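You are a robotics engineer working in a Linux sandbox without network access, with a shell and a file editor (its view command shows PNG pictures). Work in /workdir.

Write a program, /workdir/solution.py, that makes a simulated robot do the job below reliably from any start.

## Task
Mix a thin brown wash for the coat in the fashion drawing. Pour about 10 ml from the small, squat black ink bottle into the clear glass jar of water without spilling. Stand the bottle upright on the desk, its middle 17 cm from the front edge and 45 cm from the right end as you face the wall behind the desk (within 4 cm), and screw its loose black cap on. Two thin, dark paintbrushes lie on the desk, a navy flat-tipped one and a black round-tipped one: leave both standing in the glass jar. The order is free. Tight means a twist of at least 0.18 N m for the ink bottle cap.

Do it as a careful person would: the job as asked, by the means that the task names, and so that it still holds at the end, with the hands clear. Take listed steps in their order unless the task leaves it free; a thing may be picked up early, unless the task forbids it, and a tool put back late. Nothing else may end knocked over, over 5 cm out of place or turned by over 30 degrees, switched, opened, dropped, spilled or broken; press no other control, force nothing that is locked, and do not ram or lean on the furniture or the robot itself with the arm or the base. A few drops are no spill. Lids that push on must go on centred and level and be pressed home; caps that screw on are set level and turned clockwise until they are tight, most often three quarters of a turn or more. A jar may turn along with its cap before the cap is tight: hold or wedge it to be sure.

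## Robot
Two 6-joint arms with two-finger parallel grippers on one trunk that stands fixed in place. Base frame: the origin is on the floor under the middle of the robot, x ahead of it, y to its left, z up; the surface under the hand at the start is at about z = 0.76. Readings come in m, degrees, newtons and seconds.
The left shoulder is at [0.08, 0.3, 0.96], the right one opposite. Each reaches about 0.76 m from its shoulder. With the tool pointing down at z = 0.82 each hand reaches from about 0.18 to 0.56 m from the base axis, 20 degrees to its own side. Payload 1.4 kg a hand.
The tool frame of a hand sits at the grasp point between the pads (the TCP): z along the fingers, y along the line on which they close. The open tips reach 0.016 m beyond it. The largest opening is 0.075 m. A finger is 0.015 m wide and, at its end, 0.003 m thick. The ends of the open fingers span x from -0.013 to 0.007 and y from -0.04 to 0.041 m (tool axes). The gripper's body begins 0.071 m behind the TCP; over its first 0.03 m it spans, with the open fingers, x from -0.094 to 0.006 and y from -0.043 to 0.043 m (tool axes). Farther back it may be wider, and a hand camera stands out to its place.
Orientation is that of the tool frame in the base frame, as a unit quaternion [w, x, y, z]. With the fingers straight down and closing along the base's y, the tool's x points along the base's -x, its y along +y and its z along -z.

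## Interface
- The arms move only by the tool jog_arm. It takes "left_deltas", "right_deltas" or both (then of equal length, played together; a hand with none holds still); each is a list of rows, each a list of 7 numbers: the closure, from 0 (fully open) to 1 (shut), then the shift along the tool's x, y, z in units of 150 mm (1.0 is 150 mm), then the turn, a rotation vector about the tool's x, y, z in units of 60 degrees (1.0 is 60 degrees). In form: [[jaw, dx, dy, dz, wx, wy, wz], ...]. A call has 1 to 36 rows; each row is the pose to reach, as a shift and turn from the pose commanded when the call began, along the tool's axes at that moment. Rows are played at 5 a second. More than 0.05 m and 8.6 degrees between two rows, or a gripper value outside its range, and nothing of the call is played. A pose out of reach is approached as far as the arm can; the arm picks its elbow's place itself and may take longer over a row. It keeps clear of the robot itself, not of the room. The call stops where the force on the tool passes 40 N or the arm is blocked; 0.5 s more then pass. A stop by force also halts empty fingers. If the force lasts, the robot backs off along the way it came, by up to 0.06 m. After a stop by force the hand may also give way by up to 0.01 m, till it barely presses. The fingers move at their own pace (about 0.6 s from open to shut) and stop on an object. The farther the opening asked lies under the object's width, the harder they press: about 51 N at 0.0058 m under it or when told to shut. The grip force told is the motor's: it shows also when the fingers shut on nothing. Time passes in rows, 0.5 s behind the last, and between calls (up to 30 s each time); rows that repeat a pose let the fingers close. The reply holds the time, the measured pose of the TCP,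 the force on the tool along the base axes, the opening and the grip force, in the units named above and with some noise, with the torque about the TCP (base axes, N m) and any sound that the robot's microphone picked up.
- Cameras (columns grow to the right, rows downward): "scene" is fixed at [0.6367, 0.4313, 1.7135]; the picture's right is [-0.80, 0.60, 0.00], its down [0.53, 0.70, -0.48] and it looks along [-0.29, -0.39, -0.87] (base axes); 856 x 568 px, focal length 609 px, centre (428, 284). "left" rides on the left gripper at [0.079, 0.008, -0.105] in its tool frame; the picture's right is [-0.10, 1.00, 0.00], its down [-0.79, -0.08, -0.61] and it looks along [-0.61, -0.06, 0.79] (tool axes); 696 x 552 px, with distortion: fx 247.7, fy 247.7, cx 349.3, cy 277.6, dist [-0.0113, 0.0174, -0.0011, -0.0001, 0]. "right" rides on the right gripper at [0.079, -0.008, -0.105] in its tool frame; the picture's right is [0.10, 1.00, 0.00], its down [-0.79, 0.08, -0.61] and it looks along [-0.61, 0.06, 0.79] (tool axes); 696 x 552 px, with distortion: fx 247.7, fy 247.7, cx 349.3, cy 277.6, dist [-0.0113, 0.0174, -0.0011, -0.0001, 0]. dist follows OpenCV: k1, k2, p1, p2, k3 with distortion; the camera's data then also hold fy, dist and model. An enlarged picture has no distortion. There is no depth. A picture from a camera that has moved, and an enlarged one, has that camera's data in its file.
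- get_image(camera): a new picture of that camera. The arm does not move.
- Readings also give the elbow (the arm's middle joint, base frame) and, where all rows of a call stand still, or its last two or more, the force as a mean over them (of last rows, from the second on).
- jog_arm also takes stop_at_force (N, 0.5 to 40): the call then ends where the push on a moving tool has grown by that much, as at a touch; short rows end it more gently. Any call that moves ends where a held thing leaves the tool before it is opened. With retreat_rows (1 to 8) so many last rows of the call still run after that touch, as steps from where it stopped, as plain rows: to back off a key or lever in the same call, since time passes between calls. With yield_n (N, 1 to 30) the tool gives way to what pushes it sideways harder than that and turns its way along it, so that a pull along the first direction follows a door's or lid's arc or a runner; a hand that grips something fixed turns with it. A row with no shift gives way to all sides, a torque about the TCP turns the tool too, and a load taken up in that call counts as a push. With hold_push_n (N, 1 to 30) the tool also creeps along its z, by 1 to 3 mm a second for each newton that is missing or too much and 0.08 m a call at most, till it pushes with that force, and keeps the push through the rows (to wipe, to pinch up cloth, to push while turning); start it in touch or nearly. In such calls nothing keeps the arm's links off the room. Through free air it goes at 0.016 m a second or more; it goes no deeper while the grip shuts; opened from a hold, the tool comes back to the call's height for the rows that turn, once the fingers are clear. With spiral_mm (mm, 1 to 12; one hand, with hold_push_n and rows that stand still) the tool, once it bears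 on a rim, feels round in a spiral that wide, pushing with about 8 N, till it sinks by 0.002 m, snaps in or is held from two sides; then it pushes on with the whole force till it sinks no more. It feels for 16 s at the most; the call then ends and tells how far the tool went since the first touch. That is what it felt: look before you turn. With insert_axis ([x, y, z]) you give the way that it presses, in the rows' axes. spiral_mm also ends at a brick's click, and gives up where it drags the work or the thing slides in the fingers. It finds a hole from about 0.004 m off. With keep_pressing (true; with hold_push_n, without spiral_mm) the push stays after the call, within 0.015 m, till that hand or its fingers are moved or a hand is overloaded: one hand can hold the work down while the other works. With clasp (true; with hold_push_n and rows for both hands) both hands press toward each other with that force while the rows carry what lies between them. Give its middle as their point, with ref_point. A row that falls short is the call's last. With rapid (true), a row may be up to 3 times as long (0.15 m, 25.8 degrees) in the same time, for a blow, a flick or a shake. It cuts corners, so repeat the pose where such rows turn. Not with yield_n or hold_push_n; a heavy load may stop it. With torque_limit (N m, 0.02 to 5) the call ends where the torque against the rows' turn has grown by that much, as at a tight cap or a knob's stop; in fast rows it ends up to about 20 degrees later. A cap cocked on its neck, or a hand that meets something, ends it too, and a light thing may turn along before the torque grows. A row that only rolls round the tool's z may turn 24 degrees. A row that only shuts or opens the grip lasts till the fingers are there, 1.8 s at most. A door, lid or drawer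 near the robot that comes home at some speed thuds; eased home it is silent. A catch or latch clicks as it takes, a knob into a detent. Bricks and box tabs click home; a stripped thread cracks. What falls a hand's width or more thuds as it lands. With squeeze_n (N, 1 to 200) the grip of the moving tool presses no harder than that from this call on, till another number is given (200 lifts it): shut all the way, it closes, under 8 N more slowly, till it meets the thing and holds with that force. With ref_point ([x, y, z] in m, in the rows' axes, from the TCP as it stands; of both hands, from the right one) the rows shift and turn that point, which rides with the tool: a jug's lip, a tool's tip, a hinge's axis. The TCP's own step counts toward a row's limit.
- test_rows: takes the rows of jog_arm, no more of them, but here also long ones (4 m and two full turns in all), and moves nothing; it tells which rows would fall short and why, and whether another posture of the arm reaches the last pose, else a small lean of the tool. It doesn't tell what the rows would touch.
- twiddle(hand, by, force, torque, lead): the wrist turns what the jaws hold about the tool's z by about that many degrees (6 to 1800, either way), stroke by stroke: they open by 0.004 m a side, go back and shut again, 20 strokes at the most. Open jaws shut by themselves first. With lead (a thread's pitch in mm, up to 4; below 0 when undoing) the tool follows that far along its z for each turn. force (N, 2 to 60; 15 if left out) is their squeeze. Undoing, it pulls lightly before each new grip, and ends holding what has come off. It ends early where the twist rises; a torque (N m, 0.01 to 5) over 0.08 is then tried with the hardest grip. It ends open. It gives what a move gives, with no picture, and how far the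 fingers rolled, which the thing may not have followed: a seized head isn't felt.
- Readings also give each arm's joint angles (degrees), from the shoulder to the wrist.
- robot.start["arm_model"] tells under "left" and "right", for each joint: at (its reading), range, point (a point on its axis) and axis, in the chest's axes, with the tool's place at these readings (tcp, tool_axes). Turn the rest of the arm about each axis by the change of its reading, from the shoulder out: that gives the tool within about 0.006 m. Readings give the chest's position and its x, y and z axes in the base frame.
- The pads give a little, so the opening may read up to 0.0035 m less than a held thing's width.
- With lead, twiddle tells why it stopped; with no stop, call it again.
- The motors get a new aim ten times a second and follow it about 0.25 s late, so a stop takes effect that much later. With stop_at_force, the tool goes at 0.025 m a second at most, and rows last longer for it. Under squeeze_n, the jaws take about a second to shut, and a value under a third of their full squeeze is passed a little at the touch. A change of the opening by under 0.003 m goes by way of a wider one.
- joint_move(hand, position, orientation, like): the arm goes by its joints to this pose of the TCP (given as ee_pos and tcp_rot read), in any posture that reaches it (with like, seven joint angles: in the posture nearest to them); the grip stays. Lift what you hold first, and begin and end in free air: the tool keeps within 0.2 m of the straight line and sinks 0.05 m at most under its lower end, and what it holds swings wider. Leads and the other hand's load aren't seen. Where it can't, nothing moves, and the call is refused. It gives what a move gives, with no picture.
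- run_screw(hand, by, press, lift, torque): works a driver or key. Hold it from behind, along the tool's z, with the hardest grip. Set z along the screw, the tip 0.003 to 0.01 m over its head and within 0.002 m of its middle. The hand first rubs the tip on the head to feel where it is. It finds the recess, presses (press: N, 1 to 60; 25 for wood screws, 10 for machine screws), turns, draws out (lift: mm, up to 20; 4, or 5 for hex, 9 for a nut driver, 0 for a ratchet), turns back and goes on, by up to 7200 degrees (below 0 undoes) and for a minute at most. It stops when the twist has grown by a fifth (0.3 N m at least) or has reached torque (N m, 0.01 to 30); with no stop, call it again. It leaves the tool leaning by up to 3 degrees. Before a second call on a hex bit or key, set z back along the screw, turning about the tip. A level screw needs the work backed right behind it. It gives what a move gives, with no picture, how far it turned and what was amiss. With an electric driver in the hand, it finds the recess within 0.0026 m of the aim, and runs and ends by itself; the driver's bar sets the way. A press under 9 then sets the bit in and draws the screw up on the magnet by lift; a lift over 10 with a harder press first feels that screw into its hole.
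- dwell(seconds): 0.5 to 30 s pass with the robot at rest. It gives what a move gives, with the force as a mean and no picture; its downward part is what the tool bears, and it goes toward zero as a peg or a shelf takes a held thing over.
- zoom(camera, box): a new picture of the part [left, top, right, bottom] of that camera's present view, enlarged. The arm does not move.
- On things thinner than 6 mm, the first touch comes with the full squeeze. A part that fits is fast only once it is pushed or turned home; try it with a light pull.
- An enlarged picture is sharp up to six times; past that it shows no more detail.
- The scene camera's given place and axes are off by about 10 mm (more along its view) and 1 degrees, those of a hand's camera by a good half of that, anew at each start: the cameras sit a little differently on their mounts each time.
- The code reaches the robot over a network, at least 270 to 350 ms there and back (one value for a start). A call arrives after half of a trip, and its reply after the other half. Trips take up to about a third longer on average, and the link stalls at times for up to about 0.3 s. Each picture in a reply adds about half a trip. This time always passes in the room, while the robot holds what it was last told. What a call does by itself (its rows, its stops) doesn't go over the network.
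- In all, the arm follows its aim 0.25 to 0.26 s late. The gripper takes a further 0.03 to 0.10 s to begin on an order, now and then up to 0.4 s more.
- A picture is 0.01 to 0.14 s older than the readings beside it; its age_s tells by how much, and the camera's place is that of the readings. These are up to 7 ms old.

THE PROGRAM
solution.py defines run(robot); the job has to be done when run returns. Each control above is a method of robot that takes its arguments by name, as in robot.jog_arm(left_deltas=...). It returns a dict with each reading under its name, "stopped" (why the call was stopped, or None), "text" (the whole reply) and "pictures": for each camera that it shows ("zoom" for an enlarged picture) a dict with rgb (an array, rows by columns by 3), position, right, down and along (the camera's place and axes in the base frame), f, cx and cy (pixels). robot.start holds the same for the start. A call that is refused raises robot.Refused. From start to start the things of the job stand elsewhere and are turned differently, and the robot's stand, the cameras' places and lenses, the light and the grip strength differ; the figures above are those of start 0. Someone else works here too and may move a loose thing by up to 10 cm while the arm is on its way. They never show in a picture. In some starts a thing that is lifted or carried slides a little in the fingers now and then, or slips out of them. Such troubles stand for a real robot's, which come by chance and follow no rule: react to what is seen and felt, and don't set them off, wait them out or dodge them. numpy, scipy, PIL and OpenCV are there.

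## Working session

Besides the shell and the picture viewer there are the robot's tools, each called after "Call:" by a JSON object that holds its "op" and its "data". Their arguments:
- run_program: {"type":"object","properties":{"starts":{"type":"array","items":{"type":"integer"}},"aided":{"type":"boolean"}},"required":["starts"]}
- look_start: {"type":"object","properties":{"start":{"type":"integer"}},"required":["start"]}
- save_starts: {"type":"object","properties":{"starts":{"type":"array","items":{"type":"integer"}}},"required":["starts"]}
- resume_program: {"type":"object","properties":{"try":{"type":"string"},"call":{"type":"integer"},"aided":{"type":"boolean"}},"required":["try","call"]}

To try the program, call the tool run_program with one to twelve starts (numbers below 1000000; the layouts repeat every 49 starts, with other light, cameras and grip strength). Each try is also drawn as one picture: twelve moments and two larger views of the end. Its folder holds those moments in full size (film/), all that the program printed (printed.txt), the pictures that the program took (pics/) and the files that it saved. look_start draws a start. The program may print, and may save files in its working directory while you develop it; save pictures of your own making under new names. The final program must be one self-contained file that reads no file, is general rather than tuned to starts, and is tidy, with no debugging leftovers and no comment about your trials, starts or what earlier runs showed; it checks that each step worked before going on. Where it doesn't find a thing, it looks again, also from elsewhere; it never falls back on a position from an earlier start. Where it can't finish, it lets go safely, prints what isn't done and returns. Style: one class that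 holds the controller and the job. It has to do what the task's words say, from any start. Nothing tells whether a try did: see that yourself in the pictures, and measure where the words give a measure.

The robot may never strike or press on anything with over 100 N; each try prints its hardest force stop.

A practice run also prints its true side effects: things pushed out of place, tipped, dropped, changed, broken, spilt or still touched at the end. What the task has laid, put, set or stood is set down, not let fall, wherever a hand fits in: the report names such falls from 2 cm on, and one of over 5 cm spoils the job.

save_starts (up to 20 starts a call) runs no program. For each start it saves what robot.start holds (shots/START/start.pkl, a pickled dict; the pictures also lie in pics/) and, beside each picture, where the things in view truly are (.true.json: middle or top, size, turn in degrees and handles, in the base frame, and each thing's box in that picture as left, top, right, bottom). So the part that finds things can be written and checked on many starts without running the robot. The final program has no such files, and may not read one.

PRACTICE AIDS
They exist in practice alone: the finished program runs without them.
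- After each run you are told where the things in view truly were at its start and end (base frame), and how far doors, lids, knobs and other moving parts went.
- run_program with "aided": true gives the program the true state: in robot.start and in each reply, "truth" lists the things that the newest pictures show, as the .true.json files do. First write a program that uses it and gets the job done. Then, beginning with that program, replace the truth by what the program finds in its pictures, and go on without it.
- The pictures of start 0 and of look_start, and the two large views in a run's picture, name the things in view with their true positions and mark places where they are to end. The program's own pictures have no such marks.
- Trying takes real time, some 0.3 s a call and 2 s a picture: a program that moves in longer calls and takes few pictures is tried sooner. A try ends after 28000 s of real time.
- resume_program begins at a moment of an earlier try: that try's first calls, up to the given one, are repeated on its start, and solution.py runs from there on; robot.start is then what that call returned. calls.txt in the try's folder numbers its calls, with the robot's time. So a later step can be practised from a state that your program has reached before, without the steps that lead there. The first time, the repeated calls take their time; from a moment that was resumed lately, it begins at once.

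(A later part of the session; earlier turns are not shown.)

```bash
cd /workdir && cat src/10_head* src/20_geom* src/30_vision*
```

```text
"""Mix an ink wash: pour the ink, cap the bottle and stand it at its place, stand two brushes in the jar.

The arms' readings are off by degrees, so the job begins with a survey: the hand cameras are located against
the grain of the desk as the scene camera sees it, which calibrates all cameras and both arms in one frame.
Lengths are in metres, angles in degrees, poses are 4 x 4 matrices in the base frame.
"""
from itertools import islice, product
from types import SimpleNamespace

import cv2
import numpy as np
from scipy import ndimage
from scipy.optimize import least_squares
from scipy.spatial.distance import cdist
from scipy.spatial.transform import Rotation

EX, EY, EZ = np.eye(3)
DESK = 0.76

# The robot.
SIDE = {'left': 1, 'right': -1}
OTHER = {'left': 'right', 'right': 'left'}
LINKS = (((0.02, 0, 0), EY), ((0, 0, 0.264), EY), ((-0.06, 0, 0.245), EY), ((0, 0, 0.074), EX), ((0, 0, 0.1663), EZ))
JOINT_AXES = (2, 1, 1, 1, 0, 2)
TCP_OFFSET = 0.044
LIMITS = np.array([[-120, 120], [-88, 118], [20, 175], [-88, 88], [-88, 88], [-118, 118]], float)
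FRICTION = np.array([0.15, 0.6, 0.43, 0.32, 0.28, 0.3])      # how far a joint rests short of its aim
STIFFNESS = np.radians([80, 80, 80, 10, 10, 10])             # N m per degree
SAG = np.array([0, 0.07, 0.05, 0.5, 0.3, 0])                 # unread bending per N m of gravity
PLAY = np.array([0, 0.05, 0.0, 0.12, 0.04, 0])               # unread play that gravity takes up
MASSES = ((1, (0, 0, 0.13), 1.2), (2, (-0.05, 0, 0.125), 0.8), (3, (0, 0, 0.05), 0.4), (4, (0, 0, 0.03), 0.35),
          (5, (0, 0, -0.09), 0.6))
OPEN = 0.075
TIP, PAD = 0.016, np.array([-0.002, 0, 0.007])                # the fingers' end, and the middle of their pads
FINGER_TIPS = np.array([[0.006, -0.039, 0.0155], [0.006, 0.039, 0.0155]])
# Usual errors of an arm: joint zeros, turn and shift of its camera, turn and shift of its foot (degrees, mm).
ERROR_MEAN = np.r_[0, -0.1, -0.2, np.zeros(10), -0.9, 0, 0, 0, -2.5]
ERROR_SPREAD = np.r_[0.35, 0.35, 0.55, 2.8, 2, 2, 0.5, 0.5, 0.5, 5, 5, 9, 0.2, 0.3, 0.2, 12, 2, 3]
SLACK = 0.14                                                 # unread play of the first joint
CHEST = ((-0.12, -0.42, 0.81), (0.135, 0.42, 0.91))
GUARD = ((-0.11, -0.431, 0.7), (0.157, 0.431, 0.854))        # the robot stops an arm that it reads near this box

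# The room: boxes in the desk's frame that the arms keep out of (lamps, tall things at the back, wall, trolley).
KEEP_OUT = (((0.24, 0.32, 1.215), (2, 0.53, 3)), ((0.42, 0.1, 1.215), (2, 0.53, 3)), ((0.24, 1.5, 1.1), (2, 3, 3)),
            ((0.52, -2, 0), (2, 3, DESK + 0.11)), ((0.39, -2, 0), (2, 0.35, DESK + 0.07)), ((0.64, -2, 0), (2, 3, 3)),
            ((0.1, -2, 0), (2, -0.03, DESK + 0.12)))

# The things. Turned shapes are (radius, height) from the bottom up; the bottle's is its black part above the label.
BOTTLE = np.array([(0, 24), (22.7, 24), (22.7, 27), (21.5, 30), (18.5, 33.5), (14, 36.3), (10.5, 37.5), (10.5, 48),
                   (0, 48)]) / 1000
CAPPED = np.r_[BOTTLE[:6], np.array([(13.3, 36.6), (13.3, 49.3), (12.6, 50), (0, 50)]) / 1000]
CAP = np.array([(0, 0), (12.6, 0), (13.3, 0.7), (13.3, 12), (0, 12)]) / 1000
JAR_RADIUS, JAR_HEIGHT, JAR_MOUTH, JAR_FLOOR, WATER_RADIUS = 0.04, 0.108, 0.031, 0.007, 0.0375
SURFACE = np.array([(0, -0.0001), (WATER_RADIUS, -0.0001), (WATER_RADIUS, 0), (0, 0)])
# From the tip of the bristles: where the ferrule begins, where the dark handle begins and ends, the whole length.
BRUSHES = {'black brush': (0.012, 0.043, 0.16, 0.16), 'navy brush': (0.01, 0.045, 0.192, 0.201)}
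BRUSH_RADIUS = 0.0023
BOTTLE_WIDTH, BOTTLE_HEIGHT, CAPPED_HEIGHT, LIP = 0.0454, 0.048, 0.05, np.array([-0.0095, 0, 0.048])
CAP_WIDTH, CAP_HEIGHT, BITE = 0.0266, 0.012, 0.0105          # the fingers reach so far down the cap's side
POSTS = {'jar': (0.042, DESK + 0.11), 'bottle': (0.024, DESK + 0.051), 'cap': (0.014, DESK + 0.012)}
WIDTHS = {'bottle': BOTTLE_WIDTH, 'cap': CAP_WIDTH, **{name: 2 * BRUSH_RADIUS for name in BRUSHES}}
SQUEEZES = {'bottle': 55, 'cap': 45, **dict.fromkeys(BRUSHES, 35)}
WEIGHTS = {'bottle': 0.9}
CLEARANCE = 0.017                                            # the fingers open by so much more than a thing's width
# Balls (place along the thing's axis, radius) that cover a thing in the hand.
COVERS = {'bottle': np.array([(0.022, 0.032)]), 'cap': np.array([(0.006, 0.015)]),
          **{name: np.c_[np.linspace(0, sizes[3], 15), np.full(15, 0.004)] for name, sizes in BRUSHES.items()}}
HIGH_FLOOR, LOW_FLOOR = DESK + 0.13, DESK + 0.008    # how low the arms go before and after the things are known

# The job.
GOAL = np.array([0.17, 0.45, DESK])                  # the bottle's place in the desk's frame
POUR_TILT = 90.5                                     # at which about 10 ml have left the bottle
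THROW = 0.005                                        # the lip stays short of the jar's middle, as the stream falls forward
TIGHT = 0.35                                         # N m, with a margin for the wrist's friction
THREAD = 400                                         # more than the cap turns from the neck to its seat
DRAG = 0.08                                          # how far a cap out of reach is drawn at a time
STROKE = 14                                          # how far the cap can be turned either way beside a second hand
HEADINGS = np.arange(-180, 180, 15.0)
PATIENCE = 2800                                      # seconds after which nothing is tried anew


# ---------------------------------------------------------------- geometry

def unit(v):
    v = np.asarray(v, float)
    return v / np.linalg.norm(v, axis=-1, keepdims=True)


def rot(axis, angle):
    """Rotation matrices about one axis, for any array of angles."""
    k = np.cross(np.eye(3), unit(axis))
    a = np.radians(np.asarray(angle, float))[..., None, None]
    return np.eye(3) + np.sin(a) * k + (1 - np.cos(a)) * (k @ k)


def turn_of(R):
    return np.degrees(Rotation.from_matrix(R).as_rotvec())


def turned(vector):
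    return Rotation.from_rotvec(np.radians(vector)).as_matrix()


def pose(R=np.eye(3), p=np.zeros(3)):
    R, p = np.asarray(R, float), np.asarray(p, float)
    T = np.zeros(np.broadcast_shapes(R.shape[:-2], p.shape[:-1]) + (4, 4))
    T[..., :3, :3], T[..., :3, 3], T[..., 3, 3] = R, p, 1
    return T


def inv(T):
    Rt = np.swapaxes(T[..., :3, :3], -1, -2)
    return pose(Rt, -(Rt @ T[..., :3, 3:])[..., 0])


def apply(T, points):
    """Carries a point, or rows of points, by one pose or by many."""
    points = np.asarray(points, float)
    if points.ndim == 1:
        return T[..., :3, :3] @ points + T[..., :3, 3]
    return points @ np.swapaxes(T[..., :3, :3], -1, -2) + T[..., None, :3, 3]


def shifted(T, step):
    return pose(p=step) @ T


def pivot(R, point):
    return pose(p=point) @ pose(R) @ pose(p=-np.asarray(point, float))


def between(A, B, n):
    """n + 1 poses from A to B, on a straight line."""
    t = np.linspace(0, 1, n + 1)[:, None]
    return pose(turned(t * turn_of(B[:3, :3] @ A[:3, :3].T)) @ A[:3, :3], A[:3, 3] + t * (B[:3, 3] - A[:3, 3]))


def leaning(heading, lean):
    """Tool axes with the fingers down, closing level, and leaning toward a heading, the camera behind them."""
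    return rot(EZ, heading) @ rot(EY, 180 - np.asarray(lean, float))


def heading_of(v):
    return np.degrees(np.arctan2(v[..., 1], v[..., 0]))


def wrap(angle):
    return (angle + 180) % 360 - 180


def grid(*axes):
    return [a.ravel() for a in np.meshgrid(*axes, indexing='ij')]


def on_desk(xy, height=0.0):
    xy = np.asarray(xy, float)[..., :2]
    return np.concatenate([xy, np.full(xy.shape[:-1] + (1,), DESK + height)], -1)


# ---------------------------------------------------------------- the arms

def shoulder(hand):
    return np.array([0.06, 0.3 * SIDE[hand], 0.96])


def chain(hand, q):
    """The frames of the six joints and of the TCP."""
    q = np.asarray(q, float)
    frames = [pose(rot(EZ, q[..., 0]), shoulder(hand))]
    for j, (offset, axis) in enumerate(LINKS):
        frames.append(frames[-1] @ pose(rot(axis, q[..., j + 1]), offset))
    return frames + [frames[-1] @ pose(p=TCP_OFFSET * EX)]


def forward(hand, q):
    return chain(hand, q)[-1]


def inverse(hand, T):
    """Joint angles, elbow up, for poses of the TCP; NaN where the arm is too short."""
    R = T[..., :3, :3]
    w = T[..., :3, 3] - TCP_OFFSET * R[..., 0] - LINKS[4][0][2] * R[..., 2] - shoulder(hand)
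    q1 = heading_of(w)
    L = rot(EZ, -q1) @ R
    q5 = -np.degrees(np.arcsin(np.clip(L[..., 1, 2], -1, 1)))
    pitch = np.arctan2(L[..., 0, 2], L[..., 2, 2])
    q6 = heading_of((rot(EX, -q5) @ rot(EY, -np.degrees(pitch)) @ L)[..., 0])
    r = np.hypot(w[..., 0], w[..., 1]) - LINKS[0][0][0] - LINKS[3][0][2] * np.sin(pitch)
    h = w[..., 2] - LINKS[3][0][2] * np.cos(pitch)
    a, b = LINKS[1][0][2], np.linalg.norm(LINKS[2][0])
    c = (r * r + h * h - a * a - b * b) / (2 * a * b)
    bend = np.arccos(np.where(np.abs(c) <= 1, c, np.nan))
    q2 = np.degrees(np.arctan2(r, h) - np.arctan2(b * np.sin(bend), a + b * c))
    q3 = np.degrees(bend + np.arctan2(-LINKS[2][0][0], LINKS[2][0][2]))
    return np.stack([q1, q2, q3, wrap(np.degrees(pitch) - q2 - q3), q5, q6], -1)


def joint_room(q):
    """Degrees left to the nearest joint end."""
    return np.nan_to_num(np.minimum(q - LIMITS[:, 0], LIMITS[:, 1] - q).min(-1), nan=-99)


def sag(hand, q):
    """The bending under the arm's own weight that the joint readings miss."""
    frames = chain(hand, q)
    torque = np.zeros(np.shape(q))
    for link, centre, mass in MASSES:
        point = apply(frames[link], centre)
        for j in range(1, link + 1):
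            moment = np.cross(point - frames[j][..., :3, 3], -9.81 * mass * EZ)
            torque[..., j] += (moment * frames[j][..., :3, JOINT_AXES[j]]).sum(-1)
    return SAG * torque + PLAY * np.tanh(torque / 0.02)


def bending(hand, q):
    """How far each joint must be led for the TCP to press down with one newton."""
    frames = chain(hand, q)
    return np.stack([(np.cross(frames[-1][..., :3, 3] - frame[..., :3, 3], -EZ) * frame[..., :3, axis]).sum(-1)
                     for frame, axis in zip(frames, JOINT_AXES)], -1) / STIFFNESS


def camera_mount(hand):
    along = unit([-0.6096, -0.0597 * SIDE[hand], 0.7905])
    right = np.array([-0.0975 * SIDE[hand], 0.9952, 0])
    right = unit(right - along * (along @ right))
    return pose(np.c_[right, np.cross(along, right), along], (0.0793, 0.0078 * SIDE[hand], -0.105))


def finger_points(opening):
    """Points all over the two wedge-shaped fingers, in the tool frame."""
    points = []
    for z in (0.016, 0.009, 0.0, -0.01, -0.024, -0.038, -0.054):
        back = np.interp(z, (-0.054, -0.038, 0.016), (-0.096, -0.058, -0.007))
        thick = np.interp(z, (-0.052, -0.01, 0.016), (0.027, 0.0065, 0.003))
        for x in np.linspace(back, 0.006, 2 + int((0.006 - back) / 0.016)):
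            points += [(x, s * (opening / 2 + t), z) for s in (-1, 1) for t in (0, thick)]
    return np.array(points)


def hand_balls(hand, opening):
    """The hand as balls (x, y, z, radius) in the tool frame: fingers, body, motor and camera."""
    fingers = finger_points(opening)
    balls = [(x, y, -0.077, 0.013) for x in np.linspace(-0.088, -0.003, 5) for y in np.linspace(-0.034, 0.034, 4)]
    balls += [(x, s * (opening / 2 + 0.02), -0.063, 0.01) for x in np.linspace(-0.09, 0, 5) for s in (-1, 1)]
    balls += [(-0.044, 0, z, 0.032) for z in (-0.11, -0.135, -0.16)] + [(-0.084, 0, -0.098, 0.018)]
    balls += [(x, 0.004 * SIDE[hand], -0.124, 0.009) for x in np.linspace(-0.005, 0.065, 6)]
    balls += [(0.0865, (0.008 + y) * SIDE[hand], -0.123, 0.0165) for y in (-0.005, 0.005)]
    return np.r_[np.c_[fingers, np.zeros(len(fingers))], balls]


ARM_BALLS = ((4, (-0.035, 0, 0), 0.04), (4, (-0.072, 0, 0), 0.04), (3, (0, 0, 0), 0.05), (3, (0, 0, 0.035), 0.045),
             (2, (-0.06, 0, 0.19), 0.04), (2, (-0.06, 0, 0.14), 0.04), (2, (-0.06, 0, 0.09), 0.042),
             (2, (-0.05, 0, 0.04), 0.05), (2, (0, 0, 0), 0.055))


def cover(frames, own):
    """Centres and radii of some balls in the tool frame, followed by those of the arm."""
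    arm = np.stack([apply(frames[link], centre) for link, centre, _ in ARM_BALLS], -2)
    return (np.concatenate([apply(frames[-1], own[:, :3]), arm], -2),
            np.r_[own[:, 3], [radius for _, _, radius in ARM_BALLS]])


def post_distance(points, centre, radius, top):
    """Distance to an upright cylinder that stands on the desk."""
    out = np.hypot(points[..., 0] - centre[0], points[..., 1] - centre[1]) - radius
    up = points[..., 2] - top
    return np.hypot(np.maximum(out, 0), np.maximum(up, 0)) + np.minimum(np.maximum(out, up), 0)


def box_distance(points, low, high):
    d = np.maximum(np.asarray(low) - points, points - np.asarray(high))
    return np.linalg.norm(np.maximum(d, 0), axis=-1) + np.minimum(d.max(-1), 0)


def trunk_distance(points):
    return np.minimum(box_distance(points, *CHEST),
                      np.minimum(post_distance(points, (0, 0), 0.04, 2.0), post_distance(points, (0, 0), 0.1, 0.9)))


def guard_distance(hand, q, opening):
    """How far an arm is, by its readings, from being stopped for nearing the robot's chest, column or shoulders."""
    p, radius = cover(chain(hand, q), hand_balls(hand, opening))
    d = np.minimum(box_distance(p, *GUARD), post_distance(p, (0, 0), 0.04, 2.0))
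    own = slice(-len(ARM_BALLS))
    for side in SIDE:
        d[:, own] = np.minimum(d[:, own], post_distance(p[:, own], shoulder(side), 0.053, 1.007))
    return (d - radius).min(1) - 0.009


def cap_at(top, heading=0.0):
    """The frame of a cap with its opening down."""
    return pose(leaning(heading, 0), top)


def placings(spots):
    """The motions that carry a thing from the origin to each spot, turned by each of the headings."""
    return pose(rot(EZ, HEADINGS), spots[:, None] * (1, 1, 0)).reshape(-1, 4, 4)


def pinches(point, R):
    """Tool poses with these axes that put the fingers' lowest corners on either side of a point."""
    corner = np.clip(-4 * R[..., 2, :1], -1, 1) * 0.006 * EX + TIP * EZ
    return pose(R, point - (R @ corner[..., None])[..., 0])


def between_pads(T):
    """A turned thing's pose in the tool frame, once the pads have centred it and set it across their line."""
    z = unit(T[:3, 2] * (1, 0, 1))
    return pose(np.c_[np.cross(EY, z), EY, z], T[:3, 3] * (1, 0, 1))


def tilt_of(T):
    """How far a frame's z is off the vertical, up or down."""
    return np.degrees(np.arccos(np.minimum(np.abs(T[..., 2, 2]), 1)))


def backed(T, back, up=0.0):
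    """A tool pose drawn back along its fingers, and raised."""
    return shifted(T @ pose(p=-back * EZ), up * EZ)


def around(point, radius):
    return point + radius * np.r_[np.eye(3), -np.eye(3)]


def hover(T):
    """Where a hand waits before it closes in on the desk."""
    return backed(T, 0.04, 0.02)


def lifted(T):
    """Where a hand is with a thing just off the desk."""
    return backed(T, 0.016, 0.016)


def aside(T):
    """Where a leaning hand waits to slide in level with the desk."""
    return shifted(T, 0.012 * EZ - 0.075 * unit(T[..., :3, 2] * (1, 1, 0)))


# ---------------------------------------------------------------- pictures

def make_view(picture, T=None):
    """A picture with its lens and pose, and with its colours sorted."""
    if T is None:
        u, _, v = np.linalg.svd(np.c_[picture['right'], picture['down'], picture['along']])
        T = pose(u @ v, picture['position'])
    rgb = np.asarray(picture['rgb'])
    log = np.log(cv2.GaussianBlur(rgb.astype(np.float32), (0, 0), 0.8) + 4)
    red, yellow = log[..., 0] - log[..., 1], log[..., 1] - log[..., 2]
    desk = (red > 0.1) & (red < 0.56) & (yellow > 0.54) & (log[..., 0] > 4.1)
    grey = rgb.astype(np.float32) @ np.float32([0.35, 0.5, 0.15]) + 5
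    bright = grey / desk_level(grey, desk, np.percentile(grey, 70))
    pale = 1 - yellow / desk_level(yellow, desk, 0.75)
    return SimpleNamespace(
        rgb=rgb, T=T, f=picture['f'], centre=np.array([picture['cx'], picture['cy']]) - 0.5,
        dist=np.asarray(picture.get('dist', np.zeros(5)), float), hand=None, clear=np.ones(rgb.shape[:2], bool),
        desk=desk, light=np.log(grey), bright=bright, pale=pale,
        dark=np.clip((0.8 - bright) / 0.5, 0, 1), inky=np.clip((0.85 - bright) / 0.25, 0, 1),
        watery=np.clip(pale / 0.24, 0, 1) * np.clip((0.8 - pale) / 0.15, 0, 1) * (bright > 0.5))


def desk_level(image, desk, default):
    """The value that an image has on the bare desk around each pixel."""
    usual = np.median(image[desk]) if desk.mean() > 0.01 else default
    mask = desk.astype(np.float32)
    total, count = (cv2.GaussianBlur(cv2.resize(a, None, fx=0.125, fy=0.125, interpolation=cv2.INTER_AREA), (0, 0), 5)
                    for a in (image * mask, mask))
    return cv2.resize((total + 0.03 * usual) / (count + 0.03), image.shape[::-1])


def project(view, points):
    """Pixels of points in the base frame; far outside the picture for points that it cannot show."""
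    X = (np.asarray(points, float) - view.T[:3, 3]) @ view.T[:3, :3]
    z = np.maximum(X[..., 2], 1e-4)
    x, y = X[..., 0] / z, X[..., 1] / z
    r = np.minimum(x * x + y * y, 4.0)
    k1, k2, p1, p2, _ = view.dist
    g = 1 + k1 * r + k2 * r * r
    uv = np.stack([x * g + 2 * p1 * x * y + p2 * (r + 2 * x * x), y * g + p1 * (r + 2 * y * y) + 2 * p2 * x * y], -1)
    return np.where((r < 4.0)[..., None], view.centre + view.f * uv, -9999.0)


def rays(view, uv):
    """Directions, in the camera's frame, through pixels."""
    n = (np.asarray(uv, float).reshape(-1, 1, 2) - view.centre) / view.f
    n = cv2.undistortPoints(n, np.eye(3), view.dist).reshape(-1, 2)
    return np.c_[n, np.ones(len(n))]


def hit(T, directions, height=0.0):
    """Where a camera's rays meet a level plane."""
    d = directions @ T[:3, :3].T
    return T[:3, 3] + d * ((DESK + height - T[2, 3]) / d[:, 2])[:, None]


def sample(image, uv, outside=0.0):
    """An image's values at pixels of any shape."""
    flat = np.asarray(uv, np.float32).reshape(-1, 2)
    padded = np.zeros((-(-len(flat) // 1024) * 1024, 2), np.float32)
    padded[:len(flat)] = flat
    values = cv2.remap(np.asarray(image, np.float32), padded.reshape(-1, 1024, 2), None, cv2.INTER_LINEAR,
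                       borderValue=(outside,) * 4)
    return values.reshape((-1,) + image.shape[2:])[:len(flat)].reshape(uv.shape[:-1] + image.shape[2:])


def make_plan(low, high, step):
    """A top-down grid on the desk's plane."""
    x, y = np.meshgrid(np.arange(low[0], high[0], step), np.arange(low[1], high[1], step), indexing='ij')
    return SimpleNamespace(low=np.array(low[:2], float), step=step, points=on_desk(np.stack([x, y], -1)))


def cells(plan, points):
    """Where points lie in an image on a grid, as its pixels."""
    return ((points[..., :2] - plan.low) / plan.step)[..., ::-1]


def search_plan(desk, step, near=None, depth=0.54):
    """A grid whose cells are marked where a thing can be within reach, or near a given place."""
    low, high = ((0.0, -0.85), (0.9, 0.85)) if near is None else (near[:2] - 0.24, near[:2] + 0.24)
    plan = make_plan(low, high, step)
    x, y, _ = np.moveaxis(apply(inv(desk), plan.points), -1, 0)
    far = np.min([np.linalg.norm((plan.points - shoulder(hand))[..., :2], axis=-1) for hand in SIDE], axis=0)
    plan.allowed = (x > 0.005) & (x < depth) & (y > 0.02) & (far < 0.82)
    if near is not None:
        plan.allowed &= np.linalg.norm((plan.points - near)[..., :2], axis=-1) < 0.17
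    return plan


def footprint(view, points):
    """The size of a pixel on the desk."""
    d = points - view.T[:3, 3]
    far = np.linalg.norm(d, axis=-1)
    return far / view.f * np.maximum(d @ view.T[:3, 2] / far, 0) ** 1.5 / np.sqrt(np.abs(d[..., 2]) / far)


def blur_within(image, mask, sigma):
    mask = mask.astype(np.float32)
    return cv2.GaussianBlur(image * mask, (0, 0), sigma) / np.maximum(cv2.GaussianBlur(mask, (0, 0), sigma), 1e-4)


def grain(view, plan):
    """The fine pattern of the bare desk from above, and where the view shows it."""
    uv = project(view, plan.points)
    bare = cv2.erode((view.desk & view.clear).astype(np.uint8), np.ones((5, 5), np.uint8))
    mask = (sample(bare, uv) > 0.99) & (footprint(view, plan.points) < 0.003)
    light = sample(view.light, uv)
    pattern = blur_within(light, mask, 0.0012 / plan.step) - blur_within(light, mask, 0.005 / plan.step)
    return np.clip(pattern, -0.025, 0.025) * mask, mask


def match_patches(pattern, mask, reference, half, reach, stride):
    """Pairs of cells at which patches of one pattern recur in another."""
    pairs = []
    filled = cv2.blur(mask.astype(np.float32), (2 * half + 1,) * 2)
    for i, j in zip(*grid(np.arange(half, mask.shape[0] - half, stride), np.arange(half, mask.shape[1] - half, stride))):
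        if filled[i, j] < 0.7:
            continue
        i0, j0 = max(i - half - reach, 0), max(j - half - reach, 0)
        window = reference[i0:i + half + reach + 1, j0:j + half + reach + 1]
        if np.count_nonzero(window) < 0.3 * window.size:
            continue
        r = cv2.matchTemplate(window + 1e-4, pattern[i - half:i + half + 1, j - half:j + half + 1], cv2.TM_CCORR_NORMED)
        a, b = np.unravel_index(r.argmax(), r.shape)
        if r[a, b] > 0.3 and 0 < a < r.shape[0] - 1 and 0 < b < r.shape[1] - 1:
            da = (r[a - 1, b] - r[a + 1, b]) / (2 * (r[a - 1, b] - 2 * r[a, b] + r[a + 1, b]) - 1e-9)
            db = (r[a, b - 1] - r[a, b + 1]) / (2 * (r[a, b - 1] - 2 * r[a, b] + r[a, b + 1]) - 1e-9)
            pairs.append((i, j, i0 + half + a + da, j0 + half + b + db))
    return np.array(pairs).reshape(-1, 4)


def nudged(T, x):
    """A pose turned about its own origin by x[:3] degrees and shifted by x[3:] millimetres."""
    return pose(turned(x[:3]) @ T[:3, :3], T[:3, 3] + np.asarray(x[3:]) / 1000)


def fit_camera(T, directions, points):
    """The camera pose near T whose rays meet the desk at the points, the misses in mm, and the fit's sharpness."""
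    for _ in range(4):
        trials = np.array([(hit(nudged(T, x), directions) - points)[:, :2].ravel() * 1000
                           for x in np.r_[np.zeros((1, 6)), 0.01 * np.eye(6)]])
        weight = 1 / np.sqrt(1 + (trials[0] / max(2 * np.median(np.abs(trials[0])), 0.4)) ** 2)
        J = (trials[1:] - trials[0]).T / 0.01 * weight[:, None]
        T = nudged(T, -np.linalg.solve(J.T @ J + 1e-3 * np.eye(6), J.T @ (trials[0] * weight)))
    return T, (hit(T, directions) - points)[:, :2].ravel() * 1000, J.T @ J


def locate(view, plan, reference, rough):
    """Moves a view to the pose at which it matches the desk's grain; gives that fix, or None."""
    begun = view.T
    stages = ((22, 75, 30, 0.005),) * rough + ((20, 14, 20, 0.002), (16, 4, 14, 0.0012))
    for half, reach, stride, tolerance in stages:
        pairs = match_patches(*grain(view, plan), reference, half, reach, stride)
        seen, true = plan.low + pairs[:, :2] * plan.step, plan.low + pairs[:, 2:] * plan.step
        good = cv2.findHomography(seen, true, cv2.RANSAC, tolerance, maxIters=4000)[1] if len(pairs) >= 10 else None
        if good is None or good.sum() < 9:
            view.T = begun
            return None
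        good = good.ravel() > 0
        directions, points = (on_desk(seen[good]) - view.T[:3, 3]) @ view.T[:3, :3], on_desk(true[good])
        view.T, _, sharpness = fit_camera(view.T, directions, points)
    if len(points) < 30:
        view.T = begun
        return None
    keep = np.linspace(0, len(points) - 1, min(len(points), 150)).astype(int)
    spread = np.sqrt(np.diag(np.linalg.inv(sharpness + 1e-3 * np.eye(6)))) * 0.8
    return SimpleNamespace(T=view.T, directions=directions[keep], points=points[keep], spread=spread)


def finger_tips(views, hand):
    """Rays to the tips of the open fingers, which stay dark while the desk passes behind them."""
    view = SimpleNamespace(**{**vars(views[0]), 'T': camera_mount(hand)})
    light = np.percentile([v.light - np.median(v.light[v.desk]) for v in views], 75, axis=0)
    light = cv2.resize(np.exp(light).astype(np.float32), None, fx=4, fy=4, interpolation=cv2.INTER_CUBIC)
    tips = []
    for u, v in project(view, FINGER_TIPS):
        left, top = int(4 * (u - 45)), int(4 * (v - 45))
        part = light[top:top + 400, left:left + 360]
        dark = part < (np.percentile(part, 3) + np.median(part[:40])) / 2
        labels, count = ndimage.label(dark)
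        sizes = ndimage.sum(dark, labels, np.arange(1, count + 1))
        rows, columns = np.nonzero(labels == 1 + np.argmax(sizes))
        near = rows <= rows.min() + 4
        tips.append(((left + columns[near].mean() + 0.5) / 4 - 0.5, (top + rows.min()) / 4 - 0.5))
    return rays(view, tips)
```

```bash
cd /workdir && cat src/40_find* src/42_things*
```

```text
# ---------------------------------------------------------------- finding things

def find_desk(views):
    """The desk's frame (front right corner, x toward the wall, y to the left), and whether the right end was seen."""
    plan = make_plan((-0.5, -1.3), (1.5, 1.0), 0.005)
    bare, shown = np.zeros(plan.points.shape[:2]), np.zeros(plan.points.shape[:2])
    for view in views:
        uv = project(view, plan.points)
        weight = (footprint(view, plan.points) < 0.008) / (footprint(view, plan.points) + 0.002)
        bare += weight * sample(view.desk, uv)
        shown += weight * sample(view.clear & (view.desk | (view.light > np.median(view.light[view.desk]) - 0.8)), uv)
    desk = ndimage.binary_opening(bare > np.maximum(0.5 * shown, 1), iterations=3)
    labels, count = ndimage.label(desk)
    desk = np.isin(labels, 1 + np.nonzero(ndimage.sum(desk, labels, np.arange(1, count + 1)) > 200)[0])
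    beyond = (shown > 1) & (bare < 0.2 * shown)
    rim = plan.points[ndimage.binary_dilation(beyond, iterations=2) & desk & ~ndimage.binary_erosion(desk)][:, :2]
    inside = plan.points[desk][::3, :2]
    if len(inside) < 500:
        raise RuntimeError('the desk is not in view')

    def edge(normal):
        offset = np.percentile(inside @ normal, 0.3)
        along = rim @ normal
        on = np.abs(along - offset) < 0.008
        return on.sum(), np.median(along[on]) - 0.8 * plan.step if on.any() else offset, rim[on]

    def support(angle):
        count, offset, _ = edge(rot(EZ, angle)[:2, 0])
        return (count + 0.5 * edge(rot(EZ, angle)[:2, 1])[0]) * (offset > 0.05)

    angle = max(np.arange(-62, 62, 0.5), key=support)
    front = edge(rot(EZ, angle)[:2, 0])[2] @ rot(EZ, angle)[:2, :2]
    angle -= np.degrees(np.polyfit(front[:, 1], front[:, 0], 1)[0])
    R = rot(EZ, angle)
    count, right, _ = edge(R[:2, 1])
    return pose(R, R @ (edge(R[:2, 0])[1], right, 0)), count > 20


def pixel_size(view, points):
    return np.linalg.norm(points - view.T[:3, 3], axis=-1) / view.f


def shown(view, points, posts=()):
    """Whether a view shows points: within the picture, not behind an arm and not behind one of the posts."""
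    seen = sample(view.clear, project(view, points)) > 0.99
    for centre, radius, top in posts:
        ray = view.T[:3, 3] - points
        share = ((centre - points)[..., :2] * ray[..., :2]).sum(-1) / (ray[..., :2] ** 2).sum(-1)
        share = np.clip(share, 0, np.maximum((top - points[..., 2]) / np.maximum(ray[..., 2], 1e-3), 0))
        seen &= np.linalg.norm((points + share[..., None] * ray - centre)[..., :2], axis=-1) > radius
    return seen


def from_above(views, plan, height, names, posts=()):
    """The views' images on a level plane, averaged by their sharpness there, and where any view shows it."""
    points = plan.points + height * EZ
    total, count = np.zeros((len(names),) + points.shape[:2], np.float32), np.zeros(points.shape[:2], np.float32)
    for view in views:
        inside = np.argwhere(sample(view.clear, project(view, points[::8, ::8])) > 0)
        if not len(inside):
            continue
        part = tuple(slice(max(8 * a - 8, 0), 8 * b + 9) for a, b in zip(inside.min(0), inside.max(0)))
        p = points[part]
        steep = unit(view.T[:3, 3] - p)[..., 2]
        weight = shown(view, p, posts) * (steep > 0.3) * steep ** 2 / (footprint(view, p) * 1000 + 0.7) ** 2
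        uv = project(view, p)
        count[part] += weight
        for image, name in zip(total, names):
            image[part] += weight * sample(getattr(view, name), uv)
    return *(total / np.maximum(count, 1e-6)), count > 0.01


def ring_mean(image, known, plan, inner, outer):
    """Means over a ring around each cell; zero where too little of the ring is known."""
    steps = np.arange(-int(outer / plan.step), int(outer / plan.step) + 1) * plan.step
    radius = np.hypot(steps[:, None], steps)
    kernel = ((radius >= inner) & (radius <= outer)).astype(np.float32)
    total, count = (cv2.filter2D(a.astype(np.float32), -1, kernel / kernel.sum(), borderType=cv2.BORDER_CONSTANT)
                    for a in (image * known, known))
    return total / np.maximum(count, 0.75)


def peaks(score, plan, least, count=4):
    tops = np.argwhere((score == ndimage.maximum_filter(score, int(0.04 / plan.step))) & (score > least) & plan.allowed)
    return [plan.points[i, j] for i, j in sorted(tops, key=lambda cell: -score[tuple(cell)])[:count]]


def rod(begin, end, radius=BRUSH_RADIUS):
    return np.array([(0, begin), (radius, begin), (radius, end), (0, end)])


def outline(view, T, profile):
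    """Points on the outline of a turned shape at T, and the directions that lead out of it across the view."""
    eye = apply(inv(T), view.T[:3, 3])
    out = unit(np.diff(profile, axis=0)[:, ::-1] * (1, -1))
    around = rot(EZ, np.arange(0, 360, 6.0))[:, :, 0]
    facing = out[:, :1] * (around @ eye - profile[:-1, :1]) + out[:, 1:] * (eye[2] - profile[:-1, 1:]) > 0
    convex = out[:-1, 0] * out[1:, 1] - out[:-1, 1] * out[1:, 0] > 0
    i, j = np.nonzero((facing[:-1] != facing[1:]) & convex[:, None])
    parts = [(profile[i + 1], out[i] + out[i + 1], around[j], np.cross(EZ, around[j]))]
    for a, b, n in zip(profile, profile[1:], out):
        cosine = (n @ a - n[1] * eye[2]) / (n[0] * np.hypot(*eye[:2]) + 1e-12)
        for side in (-1, 1) if abs(cosine) < 1 else ():
            way = rot(EZ, heading_of(eye) + side * np.degrees(np.arccos(cosine)))[:, 0]
            places = np.linspace(a, b, 3 + int(np.linalg.norm(b - a) / 0.0013))[1:-1]
            parts.append((places, *(np.tile(v, (len(places), 1)) for v in (n, way, (b - a)[0] * way + (b - a)[1] * EZ))))
    place, normal, way, tangent = (np.concatenate(column) for column in zip(*parts))
    points = place[:, :1] * way + place[:, 1:] * EZ
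    across = unit(np.cross(points - eye, tangent))
    across *= np.sign((across * (normal[:, :1] * way + normal[:, 1:] * EZ)).sum(1))[:, None]
    sight = (points + 0.001 * across)[:, None] + unit(points - eye)[:, None] * np.linspace(-0.05, 0.05, 41)[:, None]
    free = np.all(np.hypot(sight[..., 0], sight[..., 1]) >= np.interp(sight[..., 2], *profile[1:-1].T[::-1], 0, 0), 1)
    return apply(T, points[free]), across[free] @ T[:3, :3].T


def edges(view, image, points, across, reach, least):
    """How far along the given directions an image falls most steeply; NaN where it falls by less than least."""
    pixel = np.median(pixel_size(view, points))
    step = max(pixel / 2, reach / 30, 0.00012)
    n = int(reach / step) + 1
    uv = project(view, points[:, None] + np.arange(-n - 4, n + 5)[:, None] * step * across[:, None])
    values = sample(image, uv)
    fall = -ndimage.gaussian_filter1d(values, 1.3, order=1)[:, 3:-3]
    k = 1 + np.argmax(fall[:, 1:-1] * (1 - 0.4 * np.linspace(-1, 1, 2 * n + 1) ** 2), axis=1)
    rows = np.arange(len(k))
    a, b, c = (fall[rows, k + d] for d in (-1, 0, 1))
    offset = (k - n - 1 + np.clip((a - c) / np.minimum(2 * (a - 2 * b + c), -1e-9), -0.5, 0.5)) * step
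    visible = sample(view.clear, uv)[rows[:, None], k[:, None] + np.arange(7)].min(1) > 0.99
    return np.where(visible & (values[rows, k] - values[rows, k + 6] > least), offset, np.nan), visible, pixel


def fit_shape(views, T, profile, spread, reach, image='dark', least=0.3):
    """Moves a turned shape onto its outline in the views, by turns and shifts along its own axes whose likely
    sizes are spread (degrees, mm). Gives its pose and the share of the visible outline that was found."""
    spread, moved, found, total = np.maximum(spread, 1e-4), np.zeros(6), 0, 0
    for scale in (1, 0.6, 0.35, 0.2, 0.2):
        rows, found, total = [], 0, 0
        for view in views:
            points, across = outline(view, T, profile)
            if shown(view, points).sum() < 6:
                continue
            offset, visible, pixel = edges(view, getattr(view, image), points, across, max(reach * scale, 0.0012), least)
            good, noise = ~np.isnan(offset), np.hypot(0.25, 500 * pixel)
            local, way = apply(inv(T), points[good]) * 1000, across[good] @ T[:3, :3]
            rows.append(np.c_[np.radians(np.cross(local, way)), way, offset[good] * 1000] / noise)
            found += (np.abs(offset[good]) < 0.0006 + 0.5 * pixel).sum() / noise
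            total += max(visible.sum(), 0.4 * len(points)) / noise
        if sum(map(len, rows)) < 12:
            return T, 0.0
        rows, x = np.concatenate(rows), np.zeros(6)
        for _ in range(8):
            miss = rows[:, 6] - rows[:, :6] @ x
            weight = 0.2 / (1 + (miss / max(1.5 * np.median(np.abs(miss)), 0.7)) ** 2) ** 2
            J = rows[:, :6] * weight[:, None]
            x = np.linalg.solve(J.T @ rows[:, :6] + np.diag(spread ** -2.0), J.T @ rows[:, 6] - moved / spread ** 2)
        T, moved = T @ pose(turned(x[:3]), x[3:] / 1000), moved + x
    return T, found / total


def best_place(fits, needed):
    T, support = max(fits, key=lambda fit: fit[1], default=(None, 0))
    return T[:3, 3] if support > needed else None


def find_bottle(views, plan, profile, posts=()):
    """The foot of the ink bottle: a black dome with desk around it."""
    dark, desk, known = from_above(views, plan, 0.028, ('dark', 'desk'), posts)
    score = np.minimum(ring_mean(dark, known, plan, 0, 0.014), ring_mean(dark, known, plan, 0.014, 0.02))
    score *= 1 - ring_mean(dark, known, plan, 0.028, 0.038)
    score *= np.minimum(ring_mean(desk, known, plan, 0.032, 0.05) / 0.35, 1)
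    return best_place([fit_shape(views, pose(p=place), profile, (0, 0, 0, 10, 10, 0), 0.007)
                       for place in peaks(score, plan, 0.45)], 0.5)


def find_cap(views, plan, posts=()):
    """The pose of the cap, a low black ring, with z toward its opening, in which a pale liner shows."""
    dark, desk, known = from_above(views, plan, 0.007, ('dark', 'desk'), posts)
    score = ring_mean(dark, known, plan, 0.006, 0.0125) * (1 - ring_mean(dark, known, plan, 0.017, 0.023))
    score *= np.minimum(ring_mean(desk, known, plan, 0.018, 0.032) / 0.3, 1)
    foot = best_place([fit_shape(views, pose(p=place), CAP, (0, 0, 0, 10, 10, 0), 0.005)
                       for place in peaks(score, plan, 0.42)], 0.45)
    if foot is None:
        return None
    inside = make_plan(foot - 0.012, foot + 0.012, 0.0005)
    bright, radius = from_above(views, inside, 0.008, ('bright',))[0], np.linalg.norm(inside.points - foot, axis=-1)
    open_up = bright[radius < 0.004].mean() - bright[np.abs(radius - 0.0095) < 0.0015].mean() > 0.18
    return pose(p=foot) if open_up else cap_at(foot + CAP_HEIGHT * EZ)


def find_clear_water(views, plan, level, guesses):
    """Clear water shows as a surface that is greyer than the desk seen through the glass around it."""
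    places = list(guesses)
    for height in (0.045, 0.06, 0.075) if level is None else (level - DESK,):
        watery, desk, known = from_above(views, plan, height, ('watery', 'desk'))
        score = ring_mean(watery, known, plan, 0, 0.034) * (1 - ring_mean(watery, known, plan, 0.043, 0.065))
        score *= np.minimum(ring_mean(desk, known, plan, 0.05, 0.08) / 0.35, 1)
        places += [place + height * EZ for place in peaks(score, plan, 0.3, 3)]
    spread = (0, 0, 0, 10, 10, 10 if level is None else 0.5)
    return best_place([fit_shape(views, pose(p=place), SURFACE, spread, 0.012, 'pale', 0.06) for place in places], 0.35)


def find_inky_water(views, plan, level):
    """Inky water shows as a dark body, from its surface down to the desk."""
    score = 1
    for height in (0.01, level - DESK):
        inky, desk, known = from_above(views, plan, height, ('inky', 'desk'))
        score = score * ring_mean(inky, known, plan, 0, WATER_RADIUS)
        score *= np.minimum(ring_mean(desk * (1 - inky), known, plan, 0.045, 0.07) / 0.2, 1)
    body = rod(DESK + 0.004 - level, 0.002, WATER_RADIUS + 0.0005)
    return best_place([fit_shape(views, pose(p=on_desk(place, level - DESK)), body, (0, 0, 0, 4, 4, 0), 0.005, 'inky')
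                       for place in peaks(score, plan, 0.45, 2)], 0.25)


def find_jar(views, plan, level=None, guesses=()):
    """The middle of the surface of the water in the jar."""
    water = None if level is None else find_inky_water(views, plan, level)
    return find_clear_water(views, plan, level, guesses) if water is None else water


def lying(point, direction):
    """The frame of a brush that lies on the desk: z along it, x up."""
    direction = unit(direction * (1, 1, 0))
    return pose(np.c_[EZ, np.cross(direction, EZ), direction], on_desk(point, BRUSH_RADIUS))


def rod_pattern(views, T, along, posts=()):
    """Along a frame's z: the brightness across a thin rod against its background, how much paler its middle is,
    and where these are known."""
    points = apply(T, along[:, None] * EZ)
    offsets = np.array([-7, -6, -3.4, -1.4, -0.7, 0, 0.7, 1.4, 3.4, 6, 7]) / 1000
    total, count = np.zeros((2, len(along), len(offsets))), np.zeros(len(along))
    for view in views:
        across = np.cross(T[:3, 2], unit(points - view.T[:3, 3]))
        strip = points[:, None] + offsets[:, None] * unit(across)[:, None]
        bright, pale = (sample(image, project(view, strip)) for image in (view.bright, view.pale))
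        behind = np.minimum(bright[:, :2].mean(1), bright[:, -2:].mean(1))
        weight = shown(view, strip, posts).all(1) * (behind > 0.5) * np.linalg.norm(across, axis=1)
        weight = weight / (pixel_size(view, points) * 1000 + 0.4) ** 3
        total += weight[:, None] * np.array([bright / np.maximum(behind, 0.5)[:, None], pale])
        count += weight
    bright, pale = total / np.maximum(count, 1e-9)[:, None]
    return bright[:, 2:-2], pale[:, 4:-4].mean(1) - pale[:, [0, -1]].max(1), count > 0.02


def match_brush(views, T, name, reach, posts=()):
    """Slides a brush's pattern along a frame's z. Gives the frame at the bristles' tip and the length that fits."""
    ferrule, handle, end, length = BRUSHES[name]
    along = np.arange(-reach - 0.015, reach + length + 0.015, 0.001)
    across, pale, known = rod_pattern(views, T, along, posts)
    core = ndimage.uniform_filter1d(across[:, 2:-2].mean(1), 3)
    dark = np.clip((0.62 - across[:, 1:-1].min(1)) / 0.12, -1, 1)
    if (known & (dark > 0)).sum() < 50:
        return T, -1.0
    thin = np.clip((across[:, [0, -1]].mean(1) - 0.68) / 0.08, -1, 1)
    metal = np.minimum((core - np.percentile(core[known & (dark > 0)], 40) - 0.06) / 0.06,
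                       np.maximum(pale - 0.25, 0.72 - core) / 0.1)
    signs = (np.minimum(-dark, 0), np.zeros(len(along)), np.clip(metal, -1, 1), np.minimum(dark, thin),
             np.clip((core - 1.2) / 0.15, -1, 1))
    s = np.arange(-0.015, length + 0.0145, 0.001)
    part = np.select([s < -0.002, s < ferrule, s < handle, s < end, s < length], range(5), 0)
    sums = np.array([np.correlate(sign * known, 1.0 * (part == k), 'valid') for k, sign in enumerate(signs)]) / 1000
    gain = ndimage.uniform_filter1d((2, 0, 1.5, 1, 1.5) @ sums, 3)
    k = np.argmax(gain)
    return T @ pose(p=(along[k] + 0.015) * EZ), gain[k] if sums[2, k] > -0.004 else 0.0


def align_brush(views, T, name, reach):
    return fit_shape(views, T, rod(*BRUSHES[name][1:3]), (3, 0, 0, 0, 4, 0), reach, least=0.2)[0]


def find_brushes(views, plan, names, posts=()):
    """The frames of brushes on the desk, by name: thin dark rods with a paler ferrule at the bristles' end."""
    bright, known = from_above(views, plan, BRUSH_RADIUS, ('bright',), posts)
    bright = np.where(known, np.minimum(bright, 1), 0).astype(np.float32)
    beside = cv2.morphologyEx(bright, cv2.MORPH_CLOSE, cv2.getStructuringElement(cv2.MORPH_ELLIPSE, (11, 11)))
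    thin = ((bright < 0.72 * beside) & (beside > 0.65) & known & plan.allowed).astype(np.uint8)
    segments = cv2.HoughLinesP(thin, 1, np.pi / 360, 35, minLineLength=45, maxLineGap=6)
    ends = [plan.points[s[1::2], s[0::2]] for s in ([] if segments is None else segments.reshape(-1, 4))]
    lines, fits = [], {name: [(0.1, None, name)] for name in names}
    for a, b in sorted(ends, key=lambda pair: -np.linalg.norm(pair[0] - pair[1])):
        if len(lines) > 24 or any(np.all(np.abs(apply(inv(T), [a, b])[:, 1:]) < (0.005, 0.16)) for T in lines):
            continue
        half = np.linalg.norm(b - a) / 2
        line = fit_shape(views, lying((a + b) / 2, b - a), rod(-half, half), (4, 0, 0, 0, 4, 0), 0.004, least=0.2)[0]
        lines.append(line)
        for name, way in product(names, (line[:3, 2], -line[:3, 2])):
            T, gain = match_brush(views, lying(line[:3, 3] - 0.1 * way, way), name, 0.1, posts)
            if sample(plan.allowed, cells(plan, apply(T, [(0, 0, 0.02), (0, 0, 0.06)]))).all():
                fits[name].append((gain, T, len(lines)))
    choices = [choice for choice in product(*fits.values()) if len({fit[2] for fit in choice}) == len(choice)]
    best = max(choices, key=lambda choice: sum(fit[0] for fit in choice))
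    return {name: align_brush(views, T, name, 0.002) for name, (_, T, _) in zip(names, best) if T is not None}


def find_standing(views, jar, name):
    """The frame of a brush that stands in the jar, leaning on the rim; it is known by how far its handle reaches."""
    azimuth, skew, tilt = grid(np.arange(0, 360, 3), np.arange(-48, 49, 4), np.arange(4, 36, 1.0))
    R = rot(EZ, azimuth + skew) @ rot(EY, tilt)
    rim = jar + (JAR_MOUTH - BRUSH_RADIUS) * rot(EZ, azimuth)[..., 0] + JAR_HEIGHT * EZ
    tips = rim - R[..., 2] * (JAR_HEIGHT - JAR_FLOOR) / R[:, 2, 2:]
    poses = pose(R, tips)[np.linalg.norm((tips - jar)[:, :2], axis=1) < WATER_RADIUS + 0.002]
    points = apply(poses, (BRUSHES[name][2] - np.linspace(0.005, 0.05, 12))[:, None] * EZ)
    score = np.zeros(points.shape[:2])
    for view in views:
        size = 2 * int(0.006 / pixel_size(view, jar + 0.15 * EZ)) + 3
        disc = cv2.getStructuringElement(cv2.MORPH_ELLIPSE, (size, size))
        beside = cv2.morphologyEx(view.bright, cv2.MORPH_CLOSE, disc)
        thin = cv2.dilate(np.clip(2.5 - 3 * view.bright / beside, 0, 1), np.ones((size // 4,) * 2))
        sign = (2 * cv2.GaussianBlur(thin, (0, 0), size / 10) - 1) * (view.clear & (beside > 0.45))
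        score += sample(sign, project(view, points))
    score = np.minimum(score[:, :6].mean(1), score[:, 6:].mean(1))
    return poses[np.argmax(score)] if score.max() > 1.2 else None
```

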